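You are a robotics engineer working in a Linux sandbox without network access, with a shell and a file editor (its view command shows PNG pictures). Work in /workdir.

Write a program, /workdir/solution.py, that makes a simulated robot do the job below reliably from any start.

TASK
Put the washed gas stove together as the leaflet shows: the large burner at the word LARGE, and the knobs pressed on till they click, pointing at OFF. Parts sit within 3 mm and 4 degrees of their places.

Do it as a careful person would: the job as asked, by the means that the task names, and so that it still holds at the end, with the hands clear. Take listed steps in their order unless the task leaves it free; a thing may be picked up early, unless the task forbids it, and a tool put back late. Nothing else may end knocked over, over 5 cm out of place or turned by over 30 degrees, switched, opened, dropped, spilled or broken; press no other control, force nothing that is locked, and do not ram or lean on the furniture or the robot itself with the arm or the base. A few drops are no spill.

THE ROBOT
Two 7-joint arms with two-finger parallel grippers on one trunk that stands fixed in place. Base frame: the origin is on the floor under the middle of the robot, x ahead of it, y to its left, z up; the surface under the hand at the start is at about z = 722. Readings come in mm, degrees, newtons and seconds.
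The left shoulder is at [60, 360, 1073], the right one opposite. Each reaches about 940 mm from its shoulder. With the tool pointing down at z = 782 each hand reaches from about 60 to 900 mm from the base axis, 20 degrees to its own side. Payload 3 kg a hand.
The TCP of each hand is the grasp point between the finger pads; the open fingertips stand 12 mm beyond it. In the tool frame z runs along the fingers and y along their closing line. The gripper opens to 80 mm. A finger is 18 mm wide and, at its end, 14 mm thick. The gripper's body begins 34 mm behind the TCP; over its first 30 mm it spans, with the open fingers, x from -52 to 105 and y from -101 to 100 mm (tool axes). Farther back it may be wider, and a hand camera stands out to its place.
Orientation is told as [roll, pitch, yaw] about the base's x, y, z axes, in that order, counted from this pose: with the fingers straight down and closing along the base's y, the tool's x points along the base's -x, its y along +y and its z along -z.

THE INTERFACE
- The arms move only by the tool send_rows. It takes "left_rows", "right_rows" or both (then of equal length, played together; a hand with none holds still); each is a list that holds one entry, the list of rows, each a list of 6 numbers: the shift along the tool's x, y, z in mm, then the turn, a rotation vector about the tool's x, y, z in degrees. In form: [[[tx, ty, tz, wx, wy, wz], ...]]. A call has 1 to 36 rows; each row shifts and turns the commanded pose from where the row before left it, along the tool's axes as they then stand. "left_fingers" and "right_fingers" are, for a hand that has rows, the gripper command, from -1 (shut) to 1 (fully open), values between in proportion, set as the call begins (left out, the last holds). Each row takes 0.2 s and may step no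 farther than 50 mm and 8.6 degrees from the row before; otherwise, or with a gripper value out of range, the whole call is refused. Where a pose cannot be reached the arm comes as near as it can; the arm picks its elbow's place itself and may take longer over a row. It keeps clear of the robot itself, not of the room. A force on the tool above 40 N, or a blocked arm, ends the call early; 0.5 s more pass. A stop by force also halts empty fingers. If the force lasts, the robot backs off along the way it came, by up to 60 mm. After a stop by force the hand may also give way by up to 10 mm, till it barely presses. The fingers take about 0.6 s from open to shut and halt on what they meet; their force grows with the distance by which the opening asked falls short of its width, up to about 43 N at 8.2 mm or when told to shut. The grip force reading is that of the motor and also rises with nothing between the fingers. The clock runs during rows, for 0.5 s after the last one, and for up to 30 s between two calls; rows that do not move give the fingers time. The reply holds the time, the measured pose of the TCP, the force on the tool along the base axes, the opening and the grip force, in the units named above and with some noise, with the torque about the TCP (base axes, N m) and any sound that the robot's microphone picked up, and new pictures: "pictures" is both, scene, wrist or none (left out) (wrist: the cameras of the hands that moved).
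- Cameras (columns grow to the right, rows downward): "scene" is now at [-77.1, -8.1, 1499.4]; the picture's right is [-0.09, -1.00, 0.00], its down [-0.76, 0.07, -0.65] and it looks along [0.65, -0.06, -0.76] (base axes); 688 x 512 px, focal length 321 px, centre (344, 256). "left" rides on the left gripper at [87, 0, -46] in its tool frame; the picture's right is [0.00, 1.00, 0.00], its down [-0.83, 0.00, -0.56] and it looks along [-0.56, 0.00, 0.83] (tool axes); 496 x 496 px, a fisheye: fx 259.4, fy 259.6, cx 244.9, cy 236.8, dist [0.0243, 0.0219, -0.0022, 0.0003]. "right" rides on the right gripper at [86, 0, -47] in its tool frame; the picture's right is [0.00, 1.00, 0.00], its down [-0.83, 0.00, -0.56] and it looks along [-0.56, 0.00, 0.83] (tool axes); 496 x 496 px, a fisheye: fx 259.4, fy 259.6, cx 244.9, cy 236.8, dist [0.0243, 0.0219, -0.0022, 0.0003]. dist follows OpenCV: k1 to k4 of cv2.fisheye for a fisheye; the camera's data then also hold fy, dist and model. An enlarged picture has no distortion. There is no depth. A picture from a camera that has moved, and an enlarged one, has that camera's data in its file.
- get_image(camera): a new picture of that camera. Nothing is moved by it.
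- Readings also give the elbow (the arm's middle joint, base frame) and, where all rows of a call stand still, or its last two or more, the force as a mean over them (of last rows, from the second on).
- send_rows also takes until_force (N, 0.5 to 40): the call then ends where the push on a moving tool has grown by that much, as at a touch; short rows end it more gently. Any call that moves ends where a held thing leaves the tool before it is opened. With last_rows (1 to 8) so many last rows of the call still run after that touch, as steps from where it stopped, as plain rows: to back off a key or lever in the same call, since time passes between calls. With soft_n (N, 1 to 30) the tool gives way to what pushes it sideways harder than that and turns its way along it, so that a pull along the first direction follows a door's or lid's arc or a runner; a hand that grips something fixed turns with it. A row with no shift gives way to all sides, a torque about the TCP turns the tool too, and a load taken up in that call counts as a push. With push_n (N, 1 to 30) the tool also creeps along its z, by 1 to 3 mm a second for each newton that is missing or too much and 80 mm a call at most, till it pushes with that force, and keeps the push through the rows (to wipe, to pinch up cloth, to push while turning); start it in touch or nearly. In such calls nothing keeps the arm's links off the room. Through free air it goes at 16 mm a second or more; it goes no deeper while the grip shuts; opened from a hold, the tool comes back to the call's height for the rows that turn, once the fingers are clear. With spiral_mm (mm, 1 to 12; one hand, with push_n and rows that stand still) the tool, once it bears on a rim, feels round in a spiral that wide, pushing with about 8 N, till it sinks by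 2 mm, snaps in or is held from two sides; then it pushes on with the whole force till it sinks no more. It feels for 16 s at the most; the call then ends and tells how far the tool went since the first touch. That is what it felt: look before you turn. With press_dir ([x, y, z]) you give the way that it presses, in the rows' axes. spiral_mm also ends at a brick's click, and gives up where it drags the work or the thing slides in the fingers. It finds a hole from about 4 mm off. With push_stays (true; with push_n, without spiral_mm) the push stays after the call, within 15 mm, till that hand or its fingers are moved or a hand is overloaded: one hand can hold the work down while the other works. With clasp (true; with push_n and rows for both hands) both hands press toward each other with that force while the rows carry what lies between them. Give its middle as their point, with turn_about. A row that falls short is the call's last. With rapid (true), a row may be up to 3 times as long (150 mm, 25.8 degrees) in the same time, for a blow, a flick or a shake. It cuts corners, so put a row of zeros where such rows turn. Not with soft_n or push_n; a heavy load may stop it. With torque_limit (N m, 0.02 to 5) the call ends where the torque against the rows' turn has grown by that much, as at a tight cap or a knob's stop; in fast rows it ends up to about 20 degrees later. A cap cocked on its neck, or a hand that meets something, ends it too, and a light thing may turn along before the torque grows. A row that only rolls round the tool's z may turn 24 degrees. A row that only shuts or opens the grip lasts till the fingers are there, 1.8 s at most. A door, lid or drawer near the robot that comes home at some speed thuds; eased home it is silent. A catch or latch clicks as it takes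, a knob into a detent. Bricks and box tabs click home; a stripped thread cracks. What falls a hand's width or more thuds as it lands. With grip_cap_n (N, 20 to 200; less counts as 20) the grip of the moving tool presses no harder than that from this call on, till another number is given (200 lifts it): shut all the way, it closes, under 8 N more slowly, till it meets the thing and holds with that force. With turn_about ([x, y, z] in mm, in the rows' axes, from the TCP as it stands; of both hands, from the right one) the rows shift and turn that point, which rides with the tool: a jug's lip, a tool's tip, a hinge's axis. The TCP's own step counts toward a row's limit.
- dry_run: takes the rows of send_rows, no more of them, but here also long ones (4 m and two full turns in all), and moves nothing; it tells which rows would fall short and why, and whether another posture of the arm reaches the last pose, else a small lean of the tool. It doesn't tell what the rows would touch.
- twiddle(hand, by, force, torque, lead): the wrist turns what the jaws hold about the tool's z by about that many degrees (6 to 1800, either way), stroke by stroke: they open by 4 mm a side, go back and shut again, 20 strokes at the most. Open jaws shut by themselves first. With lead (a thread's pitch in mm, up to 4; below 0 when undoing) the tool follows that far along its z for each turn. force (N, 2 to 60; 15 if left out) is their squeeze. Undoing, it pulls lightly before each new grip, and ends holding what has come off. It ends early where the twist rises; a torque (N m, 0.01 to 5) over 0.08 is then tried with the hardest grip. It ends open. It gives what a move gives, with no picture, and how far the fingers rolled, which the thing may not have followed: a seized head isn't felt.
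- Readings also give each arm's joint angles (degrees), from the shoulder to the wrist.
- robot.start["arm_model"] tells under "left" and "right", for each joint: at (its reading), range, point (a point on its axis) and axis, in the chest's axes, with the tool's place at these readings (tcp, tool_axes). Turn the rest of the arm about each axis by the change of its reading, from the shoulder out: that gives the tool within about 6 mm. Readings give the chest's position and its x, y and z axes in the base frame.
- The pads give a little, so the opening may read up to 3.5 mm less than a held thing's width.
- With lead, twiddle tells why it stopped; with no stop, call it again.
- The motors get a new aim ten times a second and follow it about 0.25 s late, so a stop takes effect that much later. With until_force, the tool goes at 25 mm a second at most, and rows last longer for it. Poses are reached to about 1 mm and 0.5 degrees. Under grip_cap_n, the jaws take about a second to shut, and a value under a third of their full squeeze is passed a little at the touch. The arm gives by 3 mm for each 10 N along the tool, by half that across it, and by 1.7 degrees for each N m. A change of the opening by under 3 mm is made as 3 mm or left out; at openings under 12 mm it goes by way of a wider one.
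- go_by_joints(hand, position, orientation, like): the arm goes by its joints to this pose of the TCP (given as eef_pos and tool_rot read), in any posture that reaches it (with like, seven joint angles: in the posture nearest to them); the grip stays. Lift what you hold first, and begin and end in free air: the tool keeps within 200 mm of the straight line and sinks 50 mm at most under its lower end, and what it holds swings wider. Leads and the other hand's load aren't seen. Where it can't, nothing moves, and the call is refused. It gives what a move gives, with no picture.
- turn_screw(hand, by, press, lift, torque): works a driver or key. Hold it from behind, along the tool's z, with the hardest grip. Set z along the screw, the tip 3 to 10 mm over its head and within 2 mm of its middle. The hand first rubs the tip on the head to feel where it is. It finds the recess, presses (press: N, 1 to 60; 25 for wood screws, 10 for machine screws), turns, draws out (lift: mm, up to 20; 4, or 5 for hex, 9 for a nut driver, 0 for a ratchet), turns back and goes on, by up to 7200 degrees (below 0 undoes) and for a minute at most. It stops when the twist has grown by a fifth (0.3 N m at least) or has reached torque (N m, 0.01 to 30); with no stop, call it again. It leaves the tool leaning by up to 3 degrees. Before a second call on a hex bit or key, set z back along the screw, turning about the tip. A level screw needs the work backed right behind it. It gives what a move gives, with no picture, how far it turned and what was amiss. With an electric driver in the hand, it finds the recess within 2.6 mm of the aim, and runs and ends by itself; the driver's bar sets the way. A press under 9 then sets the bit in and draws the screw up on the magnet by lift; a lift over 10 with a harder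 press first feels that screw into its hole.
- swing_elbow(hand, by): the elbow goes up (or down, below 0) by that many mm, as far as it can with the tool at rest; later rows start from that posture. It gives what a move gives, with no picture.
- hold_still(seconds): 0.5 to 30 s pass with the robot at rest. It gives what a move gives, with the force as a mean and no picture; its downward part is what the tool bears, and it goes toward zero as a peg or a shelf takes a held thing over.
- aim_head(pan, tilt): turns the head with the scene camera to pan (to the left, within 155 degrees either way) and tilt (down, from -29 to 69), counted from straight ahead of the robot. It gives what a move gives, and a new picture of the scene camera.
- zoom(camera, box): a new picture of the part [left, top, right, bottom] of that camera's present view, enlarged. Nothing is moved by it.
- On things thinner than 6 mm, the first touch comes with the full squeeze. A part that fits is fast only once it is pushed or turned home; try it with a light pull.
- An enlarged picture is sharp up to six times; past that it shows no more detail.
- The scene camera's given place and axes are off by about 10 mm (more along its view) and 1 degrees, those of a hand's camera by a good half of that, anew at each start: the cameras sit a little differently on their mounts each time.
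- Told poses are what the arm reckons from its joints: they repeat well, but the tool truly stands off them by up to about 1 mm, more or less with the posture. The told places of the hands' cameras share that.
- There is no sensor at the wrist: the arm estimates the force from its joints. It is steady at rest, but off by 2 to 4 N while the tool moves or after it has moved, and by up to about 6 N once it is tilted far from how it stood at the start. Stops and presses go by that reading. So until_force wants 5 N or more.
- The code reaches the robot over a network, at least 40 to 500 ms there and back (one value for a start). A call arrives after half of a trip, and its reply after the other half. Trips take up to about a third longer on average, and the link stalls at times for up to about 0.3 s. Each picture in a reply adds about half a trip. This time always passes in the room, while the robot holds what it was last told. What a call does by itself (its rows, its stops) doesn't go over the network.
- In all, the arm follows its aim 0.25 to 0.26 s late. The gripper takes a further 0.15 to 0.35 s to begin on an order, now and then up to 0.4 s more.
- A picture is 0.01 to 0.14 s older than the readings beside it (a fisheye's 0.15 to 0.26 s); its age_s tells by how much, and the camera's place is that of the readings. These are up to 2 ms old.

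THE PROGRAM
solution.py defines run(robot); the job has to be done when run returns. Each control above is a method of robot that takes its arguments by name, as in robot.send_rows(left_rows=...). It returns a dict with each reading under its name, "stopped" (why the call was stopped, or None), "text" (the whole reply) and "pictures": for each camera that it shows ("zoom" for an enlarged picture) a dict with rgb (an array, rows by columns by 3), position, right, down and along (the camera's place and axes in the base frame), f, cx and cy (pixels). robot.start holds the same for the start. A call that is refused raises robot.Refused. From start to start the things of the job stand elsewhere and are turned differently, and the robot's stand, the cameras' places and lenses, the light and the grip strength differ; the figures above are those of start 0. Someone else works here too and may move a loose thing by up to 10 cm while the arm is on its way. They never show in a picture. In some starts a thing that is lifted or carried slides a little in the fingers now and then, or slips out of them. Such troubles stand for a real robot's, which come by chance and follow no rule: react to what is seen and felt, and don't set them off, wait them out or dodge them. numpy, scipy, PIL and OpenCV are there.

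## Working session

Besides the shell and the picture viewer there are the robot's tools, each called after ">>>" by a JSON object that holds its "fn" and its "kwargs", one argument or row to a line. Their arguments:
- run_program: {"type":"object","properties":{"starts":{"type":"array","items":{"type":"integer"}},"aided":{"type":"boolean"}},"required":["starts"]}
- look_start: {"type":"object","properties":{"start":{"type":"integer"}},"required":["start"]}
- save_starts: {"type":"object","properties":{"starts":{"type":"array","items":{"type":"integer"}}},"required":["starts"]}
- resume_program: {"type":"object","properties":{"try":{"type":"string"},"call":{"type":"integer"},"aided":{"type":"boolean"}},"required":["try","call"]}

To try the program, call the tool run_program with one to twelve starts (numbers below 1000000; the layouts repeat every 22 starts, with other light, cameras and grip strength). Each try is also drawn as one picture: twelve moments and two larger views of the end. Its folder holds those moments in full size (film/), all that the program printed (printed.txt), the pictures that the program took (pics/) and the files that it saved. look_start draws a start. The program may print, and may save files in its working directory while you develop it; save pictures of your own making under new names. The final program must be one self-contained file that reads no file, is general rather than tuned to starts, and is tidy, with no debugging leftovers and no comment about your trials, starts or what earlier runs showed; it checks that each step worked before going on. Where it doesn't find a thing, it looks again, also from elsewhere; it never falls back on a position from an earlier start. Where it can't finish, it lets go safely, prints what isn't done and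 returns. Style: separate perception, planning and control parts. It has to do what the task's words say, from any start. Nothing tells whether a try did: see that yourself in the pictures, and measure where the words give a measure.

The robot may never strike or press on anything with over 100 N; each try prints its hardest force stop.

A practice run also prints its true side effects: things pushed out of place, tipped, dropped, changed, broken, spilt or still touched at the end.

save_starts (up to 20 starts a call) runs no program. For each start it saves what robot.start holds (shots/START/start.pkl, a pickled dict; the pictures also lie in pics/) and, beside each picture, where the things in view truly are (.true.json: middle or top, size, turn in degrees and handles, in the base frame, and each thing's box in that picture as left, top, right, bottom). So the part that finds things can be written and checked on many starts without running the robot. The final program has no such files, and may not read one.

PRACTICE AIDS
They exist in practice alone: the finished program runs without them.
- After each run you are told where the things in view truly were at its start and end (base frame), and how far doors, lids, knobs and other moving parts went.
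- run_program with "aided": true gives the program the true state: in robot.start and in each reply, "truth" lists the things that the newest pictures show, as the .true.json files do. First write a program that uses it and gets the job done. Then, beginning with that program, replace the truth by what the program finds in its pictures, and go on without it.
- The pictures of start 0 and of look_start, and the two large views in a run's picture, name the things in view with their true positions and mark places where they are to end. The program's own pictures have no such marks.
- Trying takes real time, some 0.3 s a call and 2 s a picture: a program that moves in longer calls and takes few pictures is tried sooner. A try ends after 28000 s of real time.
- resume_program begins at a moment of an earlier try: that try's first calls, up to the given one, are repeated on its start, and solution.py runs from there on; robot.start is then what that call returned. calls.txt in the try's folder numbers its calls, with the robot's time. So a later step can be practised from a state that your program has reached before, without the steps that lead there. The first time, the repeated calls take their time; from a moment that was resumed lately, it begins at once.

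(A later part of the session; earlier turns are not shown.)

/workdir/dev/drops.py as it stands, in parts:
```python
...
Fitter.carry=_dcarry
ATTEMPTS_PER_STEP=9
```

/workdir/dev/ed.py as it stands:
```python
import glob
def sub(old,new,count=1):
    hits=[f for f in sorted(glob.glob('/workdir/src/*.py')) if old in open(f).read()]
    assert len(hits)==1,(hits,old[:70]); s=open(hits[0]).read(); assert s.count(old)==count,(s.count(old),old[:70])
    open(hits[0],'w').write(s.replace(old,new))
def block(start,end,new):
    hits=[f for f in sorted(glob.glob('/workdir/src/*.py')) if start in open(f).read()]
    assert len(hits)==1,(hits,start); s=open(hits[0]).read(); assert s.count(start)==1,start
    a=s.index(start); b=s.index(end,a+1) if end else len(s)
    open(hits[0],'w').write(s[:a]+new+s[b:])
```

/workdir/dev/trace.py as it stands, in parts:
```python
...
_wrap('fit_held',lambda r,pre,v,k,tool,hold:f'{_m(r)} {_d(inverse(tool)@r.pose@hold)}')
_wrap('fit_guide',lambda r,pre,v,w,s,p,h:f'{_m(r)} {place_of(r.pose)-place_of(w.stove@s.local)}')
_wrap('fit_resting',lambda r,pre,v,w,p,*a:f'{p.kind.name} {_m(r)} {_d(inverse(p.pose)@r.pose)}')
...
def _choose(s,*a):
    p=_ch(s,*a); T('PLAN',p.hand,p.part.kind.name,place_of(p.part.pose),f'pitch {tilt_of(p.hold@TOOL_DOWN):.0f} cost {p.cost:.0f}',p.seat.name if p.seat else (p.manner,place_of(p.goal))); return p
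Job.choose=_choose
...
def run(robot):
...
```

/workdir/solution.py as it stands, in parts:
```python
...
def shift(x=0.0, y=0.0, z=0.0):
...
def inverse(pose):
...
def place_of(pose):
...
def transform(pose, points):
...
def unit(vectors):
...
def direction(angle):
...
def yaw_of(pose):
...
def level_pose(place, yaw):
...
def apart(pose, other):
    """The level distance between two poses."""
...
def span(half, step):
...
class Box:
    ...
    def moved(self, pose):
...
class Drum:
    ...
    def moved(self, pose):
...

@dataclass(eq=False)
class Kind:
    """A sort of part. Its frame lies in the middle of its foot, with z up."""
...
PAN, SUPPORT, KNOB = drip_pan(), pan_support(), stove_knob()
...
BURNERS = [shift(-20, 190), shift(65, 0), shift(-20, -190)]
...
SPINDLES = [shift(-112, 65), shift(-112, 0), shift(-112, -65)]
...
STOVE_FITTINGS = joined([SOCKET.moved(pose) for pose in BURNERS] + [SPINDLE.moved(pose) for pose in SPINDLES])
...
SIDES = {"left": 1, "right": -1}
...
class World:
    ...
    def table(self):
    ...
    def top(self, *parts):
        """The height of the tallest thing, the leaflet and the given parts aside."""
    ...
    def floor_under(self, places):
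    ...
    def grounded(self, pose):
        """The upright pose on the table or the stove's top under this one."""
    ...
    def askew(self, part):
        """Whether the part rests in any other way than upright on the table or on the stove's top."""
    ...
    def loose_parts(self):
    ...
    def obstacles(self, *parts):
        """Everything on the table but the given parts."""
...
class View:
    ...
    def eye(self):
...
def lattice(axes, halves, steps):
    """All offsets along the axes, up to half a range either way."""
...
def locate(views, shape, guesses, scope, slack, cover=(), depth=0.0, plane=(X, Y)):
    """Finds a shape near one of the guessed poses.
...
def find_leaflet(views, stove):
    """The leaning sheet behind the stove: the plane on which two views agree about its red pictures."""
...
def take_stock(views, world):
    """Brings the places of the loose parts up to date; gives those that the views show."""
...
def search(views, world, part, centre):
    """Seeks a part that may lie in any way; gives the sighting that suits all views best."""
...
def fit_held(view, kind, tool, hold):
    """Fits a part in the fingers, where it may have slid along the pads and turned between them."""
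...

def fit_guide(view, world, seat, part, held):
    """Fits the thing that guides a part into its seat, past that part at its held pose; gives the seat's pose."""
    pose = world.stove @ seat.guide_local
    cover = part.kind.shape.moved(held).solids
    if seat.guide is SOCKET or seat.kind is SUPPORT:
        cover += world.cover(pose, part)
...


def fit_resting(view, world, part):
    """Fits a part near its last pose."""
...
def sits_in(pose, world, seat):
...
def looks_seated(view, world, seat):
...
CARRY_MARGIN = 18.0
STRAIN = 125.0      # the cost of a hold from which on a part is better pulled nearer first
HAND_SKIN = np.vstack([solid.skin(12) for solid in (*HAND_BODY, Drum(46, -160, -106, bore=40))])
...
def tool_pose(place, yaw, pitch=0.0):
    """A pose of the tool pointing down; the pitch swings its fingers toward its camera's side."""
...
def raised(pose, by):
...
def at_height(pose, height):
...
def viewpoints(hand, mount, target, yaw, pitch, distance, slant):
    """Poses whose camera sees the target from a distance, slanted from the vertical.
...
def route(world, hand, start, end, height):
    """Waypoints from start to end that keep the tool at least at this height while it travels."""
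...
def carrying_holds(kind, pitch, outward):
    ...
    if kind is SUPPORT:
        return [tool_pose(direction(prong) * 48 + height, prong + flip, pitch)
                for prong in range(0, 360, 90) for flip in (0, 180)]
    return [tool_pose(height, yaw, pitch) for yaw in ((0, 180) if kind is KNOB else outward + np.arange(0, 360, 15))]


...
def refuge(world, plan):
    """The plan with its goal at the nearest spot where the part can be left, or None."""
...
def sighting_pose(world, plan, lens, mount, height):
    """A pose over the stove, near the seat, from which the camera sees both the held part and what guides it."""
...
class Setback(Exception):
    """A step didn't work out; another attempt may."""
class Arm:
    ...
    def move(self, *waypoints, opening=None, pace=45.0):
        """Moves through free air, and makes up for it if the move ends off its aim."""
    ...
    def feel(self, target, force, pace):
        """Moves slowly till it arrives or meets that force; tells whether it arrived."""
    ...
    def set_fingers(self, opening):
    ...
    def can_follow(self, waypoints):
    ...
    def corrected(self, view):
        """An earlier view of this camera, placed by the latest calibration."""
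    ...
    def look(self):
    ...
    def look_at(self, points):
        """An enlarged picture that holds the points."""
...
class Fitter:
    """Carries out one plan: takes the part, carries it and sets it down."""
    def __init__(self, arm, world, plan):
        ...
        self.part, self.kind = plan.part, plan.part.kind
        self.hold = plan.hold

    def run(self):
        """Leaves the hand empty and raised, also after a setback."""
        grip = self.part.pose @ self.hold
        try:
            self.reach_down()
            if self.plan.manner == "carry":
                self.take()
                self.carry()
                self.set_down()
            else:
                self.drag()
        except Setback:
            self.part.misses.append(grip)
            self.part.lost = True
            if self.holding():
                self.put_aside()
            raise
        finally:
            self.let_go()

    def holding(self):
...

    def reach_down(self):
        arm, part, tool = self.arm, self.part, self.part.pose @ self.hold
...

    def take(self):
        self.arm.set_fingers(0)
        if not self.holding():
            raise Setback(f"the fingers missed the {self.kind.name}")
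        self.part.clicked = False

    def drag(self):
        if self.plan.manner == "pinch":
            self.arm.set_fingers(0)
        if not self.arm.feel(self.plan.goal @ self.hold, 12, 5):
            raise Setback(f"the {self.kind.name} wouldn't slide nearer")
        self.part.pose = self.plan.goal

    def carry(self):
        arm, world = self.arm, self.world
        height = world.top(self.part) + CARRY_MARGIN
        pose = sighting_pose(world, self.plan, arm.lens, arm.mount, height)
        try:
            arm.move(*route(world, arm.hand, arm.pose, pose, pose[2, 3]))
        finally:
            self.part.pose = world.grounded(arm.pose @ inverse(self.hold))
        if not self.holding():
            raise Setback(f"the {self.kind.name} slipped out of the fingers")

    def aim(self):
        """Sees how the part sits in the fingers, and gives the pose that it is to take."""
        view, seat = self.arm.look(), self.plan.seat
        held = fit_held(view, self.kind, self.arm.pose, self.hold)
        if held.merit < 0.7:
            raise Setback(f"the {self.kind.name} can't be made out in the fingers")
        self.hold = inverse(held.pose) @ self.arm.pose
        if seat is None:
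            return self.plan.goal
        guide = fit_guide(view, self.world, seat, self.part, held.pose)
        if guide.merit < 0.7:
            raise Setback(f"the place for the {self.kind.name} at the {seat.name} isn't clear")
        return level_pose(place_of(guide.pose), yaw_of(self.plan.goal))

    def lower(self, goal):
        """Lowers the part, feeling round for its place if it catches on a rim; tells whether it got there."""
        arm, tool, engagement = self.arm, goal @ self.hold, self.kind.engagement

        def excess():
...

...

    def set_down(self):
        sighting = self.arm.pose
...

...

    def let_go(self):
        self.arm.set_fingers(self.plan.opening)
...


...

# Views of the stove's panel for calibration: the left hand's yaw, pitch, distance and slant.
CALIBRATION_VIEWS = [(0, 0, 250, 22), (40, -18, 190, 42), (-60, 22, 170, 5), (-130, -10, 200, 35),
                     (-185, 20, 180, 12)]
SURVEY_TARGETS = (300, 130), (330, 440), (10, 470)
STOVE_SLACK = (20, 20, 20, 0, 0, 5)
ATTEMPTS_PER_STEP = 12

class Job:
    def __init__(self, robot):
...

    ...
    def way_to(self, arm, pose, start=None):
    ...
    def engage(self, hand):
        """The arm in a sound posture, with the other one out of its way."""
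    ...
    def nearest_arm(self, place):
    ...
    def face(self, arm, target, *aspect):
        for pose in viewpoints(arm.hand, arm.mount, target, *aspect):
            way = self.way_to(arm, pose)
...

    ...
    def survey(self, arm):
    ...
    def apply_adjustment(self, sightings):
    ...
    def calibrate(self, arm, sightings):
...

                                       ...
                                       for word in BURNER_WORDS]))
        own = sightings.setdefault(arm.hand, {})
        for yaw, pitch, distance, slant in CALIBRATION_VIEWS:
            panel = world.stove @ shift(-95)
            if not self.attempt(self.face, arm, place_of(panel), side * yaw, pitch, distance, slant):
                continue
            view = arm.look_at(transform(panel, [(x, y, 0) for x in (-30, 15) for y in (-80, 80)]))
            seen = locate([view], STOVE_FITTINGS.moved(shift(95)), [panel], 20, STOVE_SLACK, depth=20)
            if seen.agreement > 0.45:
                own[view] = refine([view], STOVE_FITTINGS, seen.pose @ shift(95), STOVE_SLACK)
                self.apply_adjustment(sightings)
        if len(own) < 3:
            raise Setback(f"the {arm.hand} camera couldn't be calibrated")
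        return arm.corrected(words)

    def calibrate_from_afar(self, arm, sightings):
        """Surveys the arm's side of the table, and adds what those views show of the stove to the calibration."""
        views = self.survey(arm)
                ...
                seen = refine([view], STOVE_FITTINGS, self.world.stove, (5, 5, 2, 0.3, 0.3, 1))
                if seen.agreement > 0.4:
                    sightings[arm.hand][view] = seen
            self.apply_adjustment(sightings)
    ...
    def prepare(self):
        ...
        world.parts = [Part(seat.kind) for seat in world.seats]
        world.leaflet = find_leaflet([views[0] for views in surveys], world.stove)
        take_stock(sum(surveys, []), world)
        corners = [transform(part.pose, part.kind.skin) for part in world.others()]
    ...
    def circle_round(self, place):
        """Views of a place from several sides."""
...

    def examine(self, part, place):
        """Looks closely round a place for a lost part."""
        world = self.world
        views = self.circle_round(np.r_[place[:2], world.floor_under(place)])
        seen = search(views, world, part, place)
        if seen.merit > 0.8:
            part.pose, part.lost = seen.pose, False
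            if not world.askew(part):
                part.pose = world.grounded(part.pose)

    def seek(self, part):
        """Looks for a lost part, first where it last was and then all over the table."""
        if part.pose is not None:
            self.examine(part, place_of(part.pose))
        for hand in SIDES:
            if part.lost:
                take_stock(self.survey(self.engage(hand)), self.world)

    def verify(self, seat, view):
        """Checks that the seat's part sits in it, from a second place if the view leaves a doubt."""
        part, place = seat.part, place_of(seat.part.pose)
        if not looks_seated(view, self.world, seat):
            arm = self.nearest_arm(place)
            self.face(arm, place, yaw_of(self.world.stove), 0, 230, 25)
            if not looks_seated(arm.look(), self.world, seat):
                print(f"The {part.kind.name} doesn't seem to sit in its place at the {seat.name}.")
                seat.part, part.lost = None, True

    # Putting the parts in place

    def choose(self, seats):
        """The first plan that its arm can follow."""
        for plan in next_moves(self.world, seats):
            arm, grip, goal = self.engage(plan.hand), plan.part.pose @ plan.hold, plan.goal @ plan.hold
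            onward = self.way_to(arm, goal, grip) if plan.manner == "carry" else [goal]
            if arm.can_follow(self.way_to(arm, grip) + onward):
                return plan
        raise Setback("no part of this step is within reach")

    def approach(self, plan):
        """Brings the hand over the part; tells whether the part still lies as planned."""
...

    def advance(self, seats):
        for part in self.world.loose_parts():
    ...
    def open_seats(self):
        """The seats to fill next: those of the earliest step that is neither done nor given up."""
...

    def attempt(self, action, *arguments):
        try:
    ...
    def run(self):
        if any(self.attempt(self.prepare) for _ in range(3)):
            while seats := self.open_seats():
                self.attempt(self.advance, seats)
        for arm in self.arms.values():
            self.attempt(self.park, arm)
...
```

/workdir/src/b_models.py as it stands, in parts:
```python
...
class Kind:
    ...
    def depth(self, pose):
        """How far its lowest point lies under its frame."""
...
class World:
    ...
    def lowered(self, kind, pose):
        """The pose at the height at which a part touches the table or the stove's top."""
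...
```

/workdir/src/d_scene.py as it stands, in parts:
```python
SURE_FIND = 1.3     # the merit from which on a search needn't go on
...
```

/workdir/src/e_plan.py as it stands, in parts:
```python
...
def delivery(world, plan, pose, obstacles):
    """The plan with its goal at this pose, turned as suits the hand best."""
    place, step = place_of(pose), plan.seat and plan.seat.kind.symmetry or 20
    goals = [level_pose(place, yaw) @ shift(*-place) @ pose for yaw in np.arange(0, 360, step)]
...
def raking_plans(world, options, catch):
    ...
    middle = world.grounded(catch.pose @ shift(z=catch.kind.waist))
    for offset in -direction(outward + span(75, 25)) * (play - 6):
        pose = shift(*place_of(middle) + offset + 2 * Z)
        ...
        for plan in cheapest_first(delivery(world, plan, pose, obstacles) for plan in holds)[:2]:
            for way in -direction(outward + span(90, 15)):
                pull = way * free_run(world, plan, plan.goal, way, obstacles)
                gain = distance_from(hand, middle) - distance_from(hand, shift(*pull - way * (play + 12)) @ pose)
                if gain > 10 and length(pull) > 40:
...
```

View /workdir/dev/v.png

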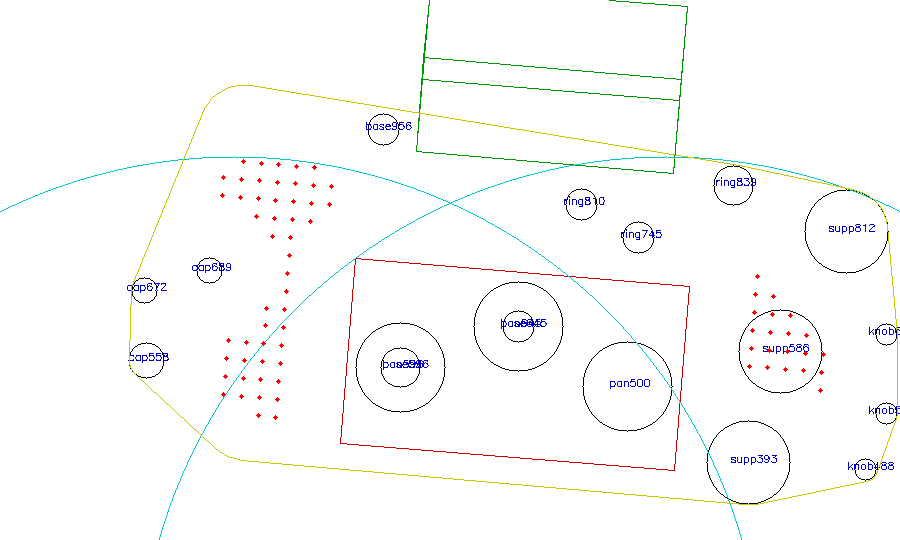

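```bash
cd /workdir/dev && cat > p12.py <<'E'
from ed import *
sub('''        return [tool_pose(direction(prong) * 48 + height, prong + flip, pitch)
                for prong in range(0, 360, 90) for flip in (0, 180)]''','''        return [tool_pose(direction(prong) * 48 + direction(yaw) * pitch / 5 + height, yaw, pitch)
                for prong in range(0, 360, 90) for yaw in (prong, prong + 180)]''')
sub("span(75, 25)) * (play - 6)","span(70, 10)) * (play - 6)")
sub("plan.seat.kind.symmetry or 20","plan.seat.kind.symmetry or 15")
sub("for way in -direction(outward + span(90, 15)):","for way in -direction(outward + span(80, 20)):")
block('    def run(self):\n        """Leaves','    def reach_down(','''    def run(self):
        """Leaves the hand empty and raised, also after a setback."""
        grip = self.part.pose @ self.hold
        work = {"carry": self.deliver, "tip": self.tip_up, "rake": self.rake, "hook": self.drag, "pinch": self.drag}
        try:
            self.reach_down()
            work[self.plan.manner]()
        except Setback:
            self.part.misses.append(grip)
            self.part.lost = True
            if self.holding():
                self.put_aside()
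            raise
        finally:
            self.let_go()

    def holding(self):
        return self.taken and abs(self.arm.opening - self.plan.width + 1) < 3

''')
sub("        self.hold = plan.hold\n","        self.hold, self.taken = plan.hold, False\n")
block('    def take(self):','    def lower(self','''    def take(self):
        self.arm.set_fingers(0)
        self.taken = True
        if not self.holding():
            raise Setback(f"the fingers missed the {self.kind.name}")
        self.part.clicked = False

    def drag(self):
        if self.plan.manner == "pinch":
            self.arm.set_fingers(0)
        if not self.arm.feel(self.plan.goal @ self.hold, 12, 5):
            raise Setback(f"the {self.kind.name} wouldn't slide nearer")
        self.part.pose = self.plan.goal

    def carry(self):
        arm, world = self.arm, self.world
        sag = max(self.kind.depth(pose) for pose in (self.part.pose, self.plan.goal))
        pose = sighting_pose(world, self.plan, arm.lens, arm.mount, world.top(self.part) + sag + CARRY_MARGIN)
        try:
            arm.move(*route(world, arm.hand, arm.pose, pose, pose[2, 3]))
        finally:
            self.part.pose = arm.pose @ inverse(self.hold)
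        if not self.holding():
            raise Setback(f"the {self.kind.name} slipped out of the fingers")

    def check_hold(self, view):
        """Sees how the part sits in the fingers."""
        held = fit_held(view, self.kind, self.arm.pose, self.hold)
        if held.merit < 0.7:
            raise Setback(f"the {self.kind.name} can't be made out in the fingers")
        self.part.pose, self.hold = held.pose, inverse(held.pose) @ self.arm.pose

    def aim(self):
        """The pose that the part is to take."""
        view, seat = self.arm.look(), self.plan.seat
        self.check_hold(view)
        if seat is None:
            return self.plan.goal
        guide = fit_guide(view, self.world, seat, self.part)
        if guide.merit < 0.7:
            raise Setback(f"the place for the {self.kind.name} at the {seat.name} isn't clear")
        return level_pose(place_of(guide.pose), yaw_of(self.plan.goal))

''')
sub('''def fit_guide(view, world, seat, part, held):
    """Fits the thing that guides a part into its seat, past that part at its held pose; gives the seat's pose."""''','''def fit_guide(view, world, seat, part):
    """Fits the thing that guides a held part into its seat; gives the seat's pose."""''')
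sub("part.kind.shape.moved(held).solids","part.kind.shape.moved(part.pose).solids")
block('    def set_down(self):','    def let_go(','''    def deliver(self):
        self.take()
        self.carry()
        sighting = self.arm.pose
        for _ in range(3):
            if self.lower(self.aim()):
                return
            self.arm.move(at_height(self.arm.pose, sighting[2, 3]), sighting, pace=20)
        raise Setback(f"the {self.kind.name} wouldn't go into its place")

    def touch_down(self):
        """Lowers the part straight down till it meets something."""
        arm = self.arm
        self.part.pose = self.world.lowered(self.kind, arm.pose @ inverse(self.hold))
        if arm.feel(raised(self.part.pose @ self.hold, 6), 8, 5):
            arm.feel(raised(self.part.pose @ self.hold, -2), 6, 1.5)

    def tip_up(self):
        self.take()
        self.carry()
        self.touch_down()
        self.part.lost = True

    def rake(self):
        arm, catch, pull = self.arm, self.plan.catch, self.plan.pull
        self.take()
        self.carry()
        view = arm.look()
        self.check_hold(view)
        seen = fit_resting(view, self.world, catch, 12)
        catch.lost = True
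        if seen.merit < 0.8 or apart(seen.pose, catch.pose) > 6:
            raise Setback(f"the {catch.kind.name} is no longer where it was seen")
        tool = shift(*(place_of(seen.pose) - place_of(catch.pose))[:2]) @ self.plan.goal @ self.hold
        arm.move(at_height(tool, arm.pose[2, 3]), pace=20)
        if not arm.feel(tool, 8, 4) and arm.pose[2, 3] > tool[2, 3] + 4 or not arm.feel(shift(*pull) @ arm.pose, 12, 5):
            raise Setback(f"the {catch.kind.name} couldn't be raked in")
        catch.pose = shift(*pull - unit(pull) * RAKE_SLACK) @ self.plan.goal
        arm.move(shift(*unit(pull) * -20) @ arm.pose, pace=10)
        self.put_aside()

    def put_aside(self):
        """Stands the part on the nearest free spot."""
        self.part.pose = self.arm.pose @ inverse(self.hold)
        plan = refuge(self.world, replace(self.plan, hold=self.hold))
        if plan:
            self.plan = plan
            self.carry()
        self.touch_down()

''')
sub("pull - way * (play + 12)","pull - way * RAKE_SLACK")
sub("STRAIN = 125.0 ","RAKE_SLACK = 48.0   # how far a raked part trails behind the middle of the ring\nSTRAIN = 125.0 ")
# job
block("# Views of the stove's panel","class Job:",'''# Close views for calibration: a fitting, the half width of what is looked at,
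# and the left hand's yaw, pitch, distance and slant.
CALIBRATION_VIEWS = [(BURNERS[0], 30, 0, 0, 220, 22), (BURNERS[2], 30, 0, 0, 220, 22),
                     (SPINDLES[1], 80, 0, 0, 250, 22), (SPINDLES[1], 80, 40, -18, 190, 42),
                     (SPINDLES[1], 80, -60, 22, 170, 5), (SPINDLES[1], 80, -130, -10, 200, 35),
                     (SPINDLES[1], 80, -185, 20, 180, 12)]
SURVEY_TARGETS = (300, 130), (330, 440), (10, 470)
STOVE_SLACK = (20, 20, 20, 0, 0, 5)
PATIENCE = 18       # the most attempts at one step


''')
block("# Close views for calibration","SURVEY_TARGETS",'''# Close views for calibration: the left hand's yaw, pitch, distance and slant.
SOCKET_ASPECT = 0, 0, 220, 22
PANEL_ASPECTS = (0, 0, 250, 22), (40, -18, 190, 42), (-60, 22, 170, 5), (-130, -10, 200, 35), (-185, 20, 180, 12)
''')
sub('''        for pose in viewpoints(arm.hand, arm.mount, target, *aspect):''','''        for pose in viewpoints(arm.hand, arm.mount, self.world.obstacles(), target, *aspect):''')
block("        own = sightings.setdefault(arm.hand, {})","        return arm.corrected(words)",'''        own = sightings.setdefault(arm.hand, {})
        shots = [(burner, (25, 25), SOCKET_ASPECT) for burner in BURNERS[::2]]
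        shots += [(shift(-100), (25, 80), aspect) for aspect in PANEL_ASPECTS]
        for local, halves, (yaw, *aspect) in shots:
            target = world.stove @ local
            if not self.attempt(self.face, arm, place_of(target), side * yaw, *aspect):
                continue
            view = arm.look_at(transform(target, lattice(np.eye(3), (*halves, 8), (*halves, 8)) + 8 * Z))
            seen = locate([view], STOVE_FITTINGS.moved(inverse(local)), [target], 20, (20, 20, 20, 0, 0, 2), depth=20)
            if seen.agreement > 0.45:
                own[view] = replace(seen, points=transform(local, seen.points))
                if len(own) > 2:
                    self.apply_adjustment(sightings)
        if len(own) < 5:
            raise Setback(f"the {arm.hand} camera couldn't be calibrated")
''')
sub("if seen.agreement > 0.4:\n                    sightings","if seen.agreement > 0.55:\n                    sightings")
sub("        world.leaflet = find_leaflet([views[0] for views in surveys], world.stove)\n","        world.leaflet = next(filter(None, (find_leaflet(pair, world.stove) for pair in itertools.product(*surveys))), None)\n")
block('    def examine(self','    # Putting the parts in place','''    def examine(self, part, place):
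        """Looks closely round a place for a lost part, and then round the part if that lies off to a side."""
        world = self.world
        for _ in range(3):
            place = np.r_[place[:2], world.floor_under(place)]
            seen = search(self.circle_round(place), world, part, place)
            if seen.merit < 0.7:
                return
            if apart(seen.pose, shift(*place)) < (150 if seen.merit > SURE_FIND else 50):
                if seen.merit > 0.85:
                    part.pose, part.lost = seen.pose, False
                    part.pose = part.pose if world.askew(part) else world.grounded(part.pose)
                return
            place = place_of(seen.pose)

    def seek(self, part):
        """Looks for a lost part, first where it last was and then all over the table."""
        if part.pose is not None:
            self.examine(part, place_of(part.pose))
        for hand in SIDES:
            if part.lost:
                take_stock(self.survey(self.engage(hand)), self.world)
        for place in transform(self.world.stove, SEARCH_TARGETS):
            if part.lost:
                self.attempt(self.examine, part, place)

    def verify(self, seat, view):
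        """Checks that the seat's part sits in it, from more sides if the view leaves a doubt."""
        part = seat.part
        if not looks_seated(view, self.world, seat):
            seat.part, part.lost = None, True
            self.examine(part, place_of(part.pose))
            if not part.lost and sits_in(part.pose, self.world, seat):
                seat.part = part
            else:
                print(f"The {part.kind.name} doesn't sit in its place at the {seat.name}.")

    def inspect(self):
        """Checks the parts on top once more, and what lies under those that are amiss."""
        world = self.world
        for seat in reversed(world.seats):
            above = [other for other in world.seats if other.below is seat and other.kind is not SUPPORT]
            if seat.part and not any(other.part for other in above):
                arm = self.nearest_arm(place_of(world.stove))
                self.face(arm, place_of(seat.part.pose), yaw_of(world.stove), 0, 230, 22)
                self.verify(seat, arm.look())

''')
sub("STOVE_SLACK = (20","SEARCH_TARGETS = [(x, y, 0) for y in (480, 0, -480) for x in (-20, 260)]\nSTOVE_SLACK = (20")
sub('''        """The first plan that its arm can follow."""''','''        """The first plan that its arm can follow, or None."""''')
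sub('''            onward = self.way_to(arm, goal, grip) if plan.manner == "carry" else [goal]
            if arm.can_follow(self.way_to(arm, grip) + onward):
                return plan
        raise Setback("no part of this step is within reach")
''','''            onward = [goal] if plan.manner in ("hook", "pinch") else self.way_to(arm, goal, grip)
            if arm.can_follow(self.way_to(arm, grip) + onward):
                return plan
        return None
''')
block('    def advance(self','    def attempt(self','''    def advance(self, number):
        """Makes one attempt at a step of the leaflet."""
        seats = open_seats(self.steps[number])
        parts = [part for part in self.world.loose_parts() if any(seat.kind is part.kind for seat in seats)]
        self.attempts[number] += 1
        for part in parts:
            if part.lost:
                self.seek(part)
        plan = self.choose(seats)
        if plan is None:
            self.attempts[number] += PATIENCE // 3
            for part in parts:
                part.lost = True
            raise Setback(f"no {seats[0].kind.name} is in sight and within reach")
        arm = self.arms[plan.hand]
        if self.approach(plan):
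            Fitter(arm, self.world, plan).run()
            if plan.seat:
                plan.seat.part = plan.part
                self.verify(plan.seat, arm.look())

    def steps_to_do(self):
        """The numbers of the steps that are neither done nor given up."""
        return [number for number, step in enumerate(self.steps)
                if open_seats(step) and self.attempts[number] < PATIENCE]

''')
sub('''            while seats := self.open_seats():
                self.attempt(self.advance, seats)
''','''            while numbers := self.steps_to_do():
                if not self.attempt(self.advance, numbers[0]) or not self.steps_to_do():
                    self.attempt(self.inspect)
''')
sub('''@dataclass
class World:''','''def open_seats(step):
    return [seat for seat in step if seat.part is None and (seat.below is None or seat.below.part)]


@dataclass
class World:''')
E
python p12.py && python r1.py | head -1; sed -i 's/lambda r,pre,v,w,s,p,h:/lambda r,pre,v,w,s,p:/; s/p=_ch(s,\*a); T(/p=_ch(s,*a); p and T(/' trace.py; sed -i 's/ATTEMPTS_PER_STEP=9//' drops.py; cd ..; cat src/*.py dev/trace.py > solution.py
```

```text
15 L0l L0m L33hook130 L10r | L10l L29pinch140 L18r L33rake826 pull140>845 L24m | 11sTraceback (most recent call last):
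  File "/workdir/dev/r1.py", line 6, in <module>
    catch=next(p for p in W.loose_parts() if p.kind in BASES)
StopIteration
```

>>> {"fn": "run_program", "kwargs": {
  "starts": [5,6,9,14,15,12],
  "aided": true
}}

```text
start 5: the program ran to its end; ended at 1031 s after 510 calls; force stops 0; side effects: none; picture: runs/023_start5/film.png
truly, at the start (base frame, mm): drip pan middle [387.0, 386.0, 719.0], turned -84.0 degrees; large burner base middle [752.0, 250.0, 728.0], turned 94.0 degrees; large flame ring middle [747.0, -92.0, 720.0], turned -104.0 degrees; large burner cap middle [587.0, 551.0, 720.0], turned -44.0 degrees; pan support middle [381.0, -459.0, 743.0], turned -168.0 degrees; drip pan middle [578.0, 375.0, 719.0], turned 170.0 degrees; small burner base middle [773.0, 153.0, 728.0], turned -113.0 degrees; small flame ring middle [759.0, -230.0, 720.0], turned -91.0 degrees; small burner cap middle [437.0, 521.0, 720.0], turned -123.0 degrees; pan support middle [607.0, -455.0, 743.0], turned -80.0 degrees; drip pan middle [877.0, 394.0, 719.0], turned -82.0 degrees; small burner base middle [782.0, 53.0, 728.0], turned -67.0 degrees; small flame ring middle [820.0, -499.0, 720.0], turned -148.0 degrees; small burner cap middle [337.0, 561.0, 720.0], turned 114.0 degrees; pan support middle [906.0, -355.0, 743.0], turned -12.0 degrees; stove knob middle [342.0, -666.0, 726.0], turned -142.0 degrees
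truly, at the end (base frame, mm): drip pan middle [472.0, -214.0, 791.0], turned -145.0 degrees; large burner base middle [478.0, 166.0, 802.0], turned 63.0 degrees; large flame ring middle [478.0, 165.0, 822.0], turned -136.0 degrees; large burner cap middle [478.0, 164.0, 831.0], turned -90.0 degrees; pan support middle [559.0, -24.0, 818.0], turned -91.0 degrees; drip pan middle [560.0, -25.0, 791.0], turned 124.0 degrees; small burner base middle [559.0, -25.0, 802.0], turned -144.0 degrees; small flame ring middle [473.0, -215.0, 822.0], turned -77.0 degrees; small burner cap middle [559.0, -25.0, 831.0], turned 175.0 degrees; pan support middle [473.0, -214.0, 818.0], turned -90.0 degrees; drip pan middle [479.0, 166.0, 791.0], turned -114.0 degrees; small burner base middle [472.0, -215.0, 802.0], turned -143.0 degrees; small flame ring middle [559.0, -25.0, 822.0], turned -103.0 degrees; small burner cap middle [473.0, -215.0, 831.0], turned 23.0 degrees; pan support middle [479.0, 166.0, 818.0], turned -1.0 degrees; stove knob middle [382.0, -88.0, 800.0], turned -91.0 degrees
The small burner cap doesn't sit in its place at the middle burner.
Setback: the small burner cap is no longer where it was seen.
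The stove is put together.

start 6: the program ran to its end; ended at 780 s after 431 calls; force stops 0; side effects: none; picture: runs/023_start6/film.png
truly, at the start (base frame, mm): drip pan middle [492.0, 426.0, 725.0], turned -74.0 degrees; large burner base middle [792.0, 251.0, 734.0], turned -91.0 degrees; large flame ring middle [782.0, -63.0, 726.0], turned -89.0 degrees; large burner cap middle [381.0, 609.0, 726.0], turned 6.0 degrees; pan support middle [411.0, -424.0, 749.0], turned -83.0 degrees; drip pan middle [693.0, 411.0, 725.0], turned -84.0 degrees; small burner base middle [759.0, 173.0, 734.0], turned 4.0 degrees; small flame ring middle [783.0, -153.0, 726.0], turned -74.0 degrees; small burner cap middle [508.0, 588.0, 726.0], turned 98.0 degrees; pan support middle [602.0, -389.0, 749.0], turned -92.0 degrees; drip pan middle [928.0, 416.0, 725.0], turned -158.0 degrees; small burner base middle [785.0, 62.0, 734.0], turned -149.0 degrees; small flame ring middle [763.0, -247.0, 726.0], turned -45.0 degrees; small burner cap middle [690.0, 557.0, 726.0], turned 96.0 degrees; pan support middle [825.0, -423.0, 749.0], turned 88.0 degrees; stove knob middle [369.0, -564.0, 732.0], turned 144.0 degrees
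truly, at the end (base frame, mm): drip pan middle [507.0, 200.0, 797.0], turned -105.0 degrees; large burner base middle [507.0, 199.0, 808.0], turned -106.0 degrees; large flame ring middle [507.0, 199.0, 828.0], turned -120.0 degrees; large burner cap middle [507.0, 199.0, 837.0], turned -55.0 degrees; pan support middle [506.0, 200.0, 824.0], turned -1.0 degrees; drip pan middle [503.0, -181.0, 797.0], turned -145.0 degrees; small burner base middle [591.0, 8.0, 808.0], turned -26.0 degrees; small flame ring middle [591.0, 8.0, 828.0], turned -44.0 degrees; small burner cap middle [592.0, 8.0, 837.0], turned 38.0 degrees; pan support middle [504.0, -182.0, 824.0], turned -91.0 degrees; drip pan middle [590.0, 9.0, 797.0], turned 176.0 degrees; small burner base middle [503.0, -180.0, 808.0], turned 150.0 degrees; small flame ring middle [504.0, -180.0, 828.0], turned -91.0 degrees; small burner cap middle [503.0, -180.0, 837.0], turned 20.0 degrees; pan support middle [591.0, 8.0, 824.0], turned 89.0 degrees; stove knob middle [414.0, 75.0, 806.0], turned -91.0 degrees
Setback: the small burner base is no longer where it was seen.
The stove is put together.

start 9: the program ran to its end; ended at 1157 s after 537 calls; force stops 0; side effects: none; picture: runs/023_start9/film.png
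truly, at the start (base frame, mm): drip pan middle [431.0, 334.0, 723.0], turned 168.0 degrees; large burner base middle [773.0, 116.0, 732.0], turned 99.0 degrees; large flame ring middle [800.0, -111.0, 724.0], turned -95.0 degrees; large burner cap middle [390.0, 541.0, 724.0], turned -69.0 degrees; pan support middle [442.0, -510.0, 747.0], turned -46.0 degrees; drip pan middle [609.0, 540.0, 723.0], turned 106.0 degrees; small burner base middle [855.0, 253.0, 732.0], turned -65.0 degrees; small flame ring middle [787.0, -207.0, 724.0], turned 42.0 degrees; small burner cap middle [711.0, 232.0, 724.0], turned 20.0 degrees; pan support middle [736.0, -436.0, 747.0], turned -177.0 degrees; drip pan middle [744.0, 370.0, 723.0], turned -78.0 degrees; small burner base middle [796.0, -10.0, 732.0], turned -12.0 degrees; small flame ring middle [889.0, -291.0, 724.0], turned -106.0 degrees; small burner cap middle [302.0, 515.0, 724.0], turned 36.0 degrees; pan support middle [913.0, -455.0, 747.0], turned 104.0 degrees; stove knob middle [492.0, -653.0, 730.0], turned 80.0 degrees
truly, at the end (base frame, mm): drip pan middle [596.0, -64.0, 795.0], turned 132.0 degrees; large burner base middle [481.0, 110.0, 806.0], turned -89.0 degrees; large flame ring middle [480.0, 110.0, 826.0], turned -145.0 degrees; large burner cap middle [480.0, 110.0, 835.0], turned -122.0 degrees; pan support middle [596.0, -64.0, 822.0], turned 10.0 degrees; drip pan middle [481.0, 110.0, 795.0], turned 55.0 degrees; small burner base middle [596.0, -63.0, 806.0], turned -71.0 degrees; small flame ring middle [542.0, -265.0, 826.0], turned -84.0 degrees; small burner cap middle [596.0, -63.0, 835.0], turned 56.0 degrees; pan support middle [544.0, -264.0, 822.0], turned -170.0 degrees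; drip pan middle [543.0, -264.0, 795.0], turned -128.0 degrees; small burner base middle [543.0, -265.0, 806.0], turned -32.0 degrees; small flame ring middle [596.0, -63.0, 826.0], turned -50.0 degrees; small burner cap middle [543.0, -266.0, 835.0], turned 135.0 degrees; pan support middle [482.0, 110.0, 822.0], turned -171.0 degrees; stove knob middle [410.0, -28.0, 804.0], turned -80.0 degrees
Setback: the left arm was stopped (stopped in row 14 (left hand): the held thing left the tool; the commanded pose is now the measured one).
Setback: the small flame ring is no longer where it was seen.
The stove is put together.

start 14: the program ran to its end; ended at 1385 s after 622 calls; force stops 1, the hardest at 40 N; side effects: none; picture: runs/023_start14/film.png
truly, at the start (base frame, mm): drip pan middle [562.0, 361.0, 736.0], turned -89.0 degrees; large burner base middle [897.0, 123.0, 746.0], turned -100.0 degrees; large flame ring middle [830.0, -131.0, 738.0], turned -76.0 degrees; large burner cap middle [566.0, 570.0, 737.0], turned 122.0 degrees; pan support middle [422.0, -387.0, 760.0], turned -94.0 degrees; drip pan middle [769.0, 322.0, 736.0], turned -101.0 degrees; small burner base middle [954.0, 236.0, 746.0], turned 63.0 degrees; small flame ring middle [830.0, -259.0, 738.0], turned -99.0 degrees; small burner cap middle [700.0, 503.0, 737.0], turned 90.0 degrees; pan support middle [580.0, -440.0, 760.0], turned -98.0 degrees; drip pan middle [976.0, 381.0, 736.0], turned 90.0 degrees; small burner base middle [877.0, 1.0, 746.0], turned 176.0 degrees; small flame ring middle [714.0, -406.0, 738.0], turned -87.0 degrees; small burner cap middle [862.0, 479.0, 737.0], turned 79.0 degrees; pan support middle [809.0, -585.0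, 760.0], turned 161.0 degrees; stove knob middle [388.0, -634.0, 744.0], turned -171.0 degrees
truly, at the end (base frame, mm): drip pan middle [545.0, -222.0, 808.0], turned -129.0 degrees; large burner base middle [613.0, 152.0, 820.0], turned -111.0 degrees; large flame ring middle [613.0, 152.0, 840.0], turned -56.0 degrees; large burner cap middle [613.0, 151.0, 848.0], turned 82.0 degrees; pan support middle [612.0, 150.0, 835.0], turned 79.0 degrees; drip pan middle [613.0, 151.0, 808.0], turned -111.0 degrees; small burner base middle [664.0, -51.0, 820.0], turned 41.0 degrees; small flame ring middle [664.0, -51.0, 840.0], turned -79.0 degrees; small burner cap middle [545.0, -222.0, 848.0], turned 20.0 degrees; pan support middle [665.0, -51.0, 835.0], turned -101.0 degrees; drip pan middle [664.0, -51.0, 808.0], turned 55.0 degrees; small burner base middle [545.0, -222.0, 820.0], turned 9.0 degrees; small flame ring middle [545.0, -222.0, 840.0], turned -158.0 degrees; small burner cap middle [664.0, -51.0, 848.0], turned 39.0 degrees; pan support middle [545.0, -222.0, 835.0], turned 170.0 degrees; stove knob middle [501.0, 45.0, 818.0], turned -100.0 degrees
Setback: the right arm was stopped (stopped in row 5 (right hand): the held thing left the tool; the commanded pose is now the measured one).
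Setback: the left arm was stopped (stopped in row 23 (left hand): the held thing left the tool; the commanded pose is now the measured one).
The stove is put together.

start 15: the program ran to its end; ended at 1407 s after 644 calls; force stops 0; side effects: none; picture: runs/023_start15/film.png
truly, at the start (base frame, mm): drip pan middle [509.0, 337.0, 727.0], turned 170.0 degrees; large burner base middle [854.0, 166.0, 736.0], turned 15.0 degrees; large flame ring middle [891.0, -474.0, 728.0], turned -152.0 degrees; large burner cap middle [600.0, 505.0, 728.0], turned -48.0 degrees; pan support middle [427.0, -499.0, 751.0], turned -112.0 degrees; drip pan middle [684.0, 268.0, 727.0], turned -90.0 degrees; small burner base middle [889.0, 45.0, 736.0], turned 160.0 degrees; small flame ring middle [858.0, -221.0, 728.0], turned -90.0 degrees; small burner cap middle [717.0, 509.0, 728.0], turned -153.0 degrees; pan support middle [614.0, -551.0, 751.0], turned -104.0 degrees; drip pan middle [982.0, 342.0, 727.0], turned 42.0 degrees; small burner base middle [984.0, 110.0, 736.0], turned -76.0 degrees; small flame ring middle [804.0, -316.0, 728.0], turned 101.0 degrees; small burner cap middle [749.0, 401.0, 728.0], turned -109.0 degrees; pan support middle [814.0, -662.0, 751.0], turned -167.0 degrees; stove knob middle [415.0, -694.0, 734.0], turned 126.0 degrees
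truly, at the end (base frame, mm): drip pan middle [657.0, -115.0, 799.0], turned 100.0 degrees; large burner base middle [588.0, 82.0, 810.0], turned 10.0 degrees; large flame ring middle [588.0, 82.0, 830.0], turned -112.0 degrees; large burner cap middle [589.0, 82.0, 839.0], turned -123.0 degrees; pan support middle [557.0, -297.0, 826.0], turned -95.0 degrees; drip pan middle [587.0, 81.0, 799.0], turned -105.0 degrees; small burner base middle [556.0, -297.0, 810.0], turned 125.0 degrees; small flame ring middle [556.0, -297.0, 830.0], turned -94.0 degrees; small burner cap middle [555.0, -297.0, 839.0], turned -38.0 degrees; pan support middle [657.0, -116.0, 826.0], turned 85.0 degrees; drip pan middle [556.0, -297.0, 799.0], turned -3.0 degrees; small burner base middle [657.0, -115.0, 810.0], turned -85.0 degrees; small flame ring middle [658.0, -114.0, 830.0], turned 6.0 degrees; small burner cap middle [658.0, -114.0, 839.0], turned -137.0 degrees; pan support middle [587.0, 82.0, 826.0], turned -95.0 degrees; stove knob middle [485.0, -35.0, 808.0], turned -94.0 degrees
Setback: the left arm was stopped (stopped in row 5 (left hand): the held thing left the tool; the commanded pose is now the measured one).
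Setback: the left arm was stopped (stopped in row 12 (left hand): the held thing left the tool; the commanded pose is now the measured one).
Setback: the left arm was stopped (stopped in row 7 (left hand): the held thing left the tool; the commanded pose is now the measured one).
The stove is put together.

start 12: the program ran to its end; ended at 2181 s after 833 calls; force stops 0; side effects: none; picture: runs/023_start12/film.png
truly, at the start (base frame, mm): drip pan middle [330.0, 298.0, 736.0], turned -71.0 degrees; large burner base middle [704.0, 233.0, 745.0], turned 33.0 degrees; large flame ring middle [739.0, -156.0, 737.0], turned -78.0 degrees; large burner cap middle [328.0, 524.0, 737.0], turned -135.0 degrees; pan support middle [422.0, -449.0, 760.0], turned -80.0 degrees; drip pan middle [534.0, 340.0, 736.0], turned -94.0 degrees; small burner base middle [728.0, 112.0, 745.0], turned -117.0 degrees; small flame ring middle [774.0, -267.0, 737.0], turned -97.0 degrees; small burner cap middle [358.0, 439.0, 737.0], turned -94.0 degrees; pan support middle [657.0, -479.0, 760.0], turned -91.0 degrees; drip pan middle [836.0, 364.0, 736.0], turned -170.0 degrees; small burner base middle [733.0, -20.0, 745.0], turned -70.0 degrees; small flame ring middle [921.0, -288.0, 737.0], turned 167.0 degrees; small burner cap middle [478.0, 521.0, 737.0], turned -14.0 degrees; pan support middle [837.0, -446.0, 760.0], turned 105.0 degrees; stove knob middle [528.0, -668.0, 743.0], turned -78.0 degrees
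truly, at the end (base frame, mm): drip pan middle [407.0, 236.0, 736.0], turned -71.0 degrees; large burner base middle [704.0, 233.0, 745.0], turned 33.0 degrees; large flame ring middle [739.0, -156.0, 737.0], turned -78.0 degrees; large burner cap middle [328.0, 524.0, 737.0], turned -135.0 degrees; pan support middle [503.0, -258.0, 835.0], turned -82.0 degrees; drip pan middle [562.0, -59.0, 808.0], turned -132.0 degrees; small burner base middle [562.0, -58.0, 819.0], turned -65.0 degrees; small flame ring middle [562.0, -58.0, 839.0], turned -164.0 degrees; small burner cap middle [562.0, -58.0, 848.0], turned -142.0 degrees; pan support middle [563.0, -58.0, 835.0], turned -82.0 degrees; drip pan middle [503.0, -258.0, 808.0], turned 138.0 degrees; small burner base middle [503.0, -259.0, 819.0], turned -17.0 degrees; small flame ring middle [504.0, -258.0, 839.0], turned 130.0 degrees; small burner cap middle [504.0, -258.0, 848.0], turned -95.0 degrees; pan support middle [833.0, -457.0, 760.0], turned 106.0 degrees; stove knob middle [395.0, -147.0, 817.0], turned -82.0 degrees
Setback: the drip pan is no longer where it was seen.
Setback: no drip pan is in sight and within reach.
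Setback: no drip pan is in sight and within reach.
Setback: no drip pan is in sight and within reach.
Setback: the right arm was stopped (stopped in row 5 (right hand): the held thing left the tool; the commanded pose is now the measured one).
Not done: the drip pan at the left burner, the large burner base at the left burner, the large flame ring at the left burner, the large burner cap at the left burner, the pan support at the left burner.
```

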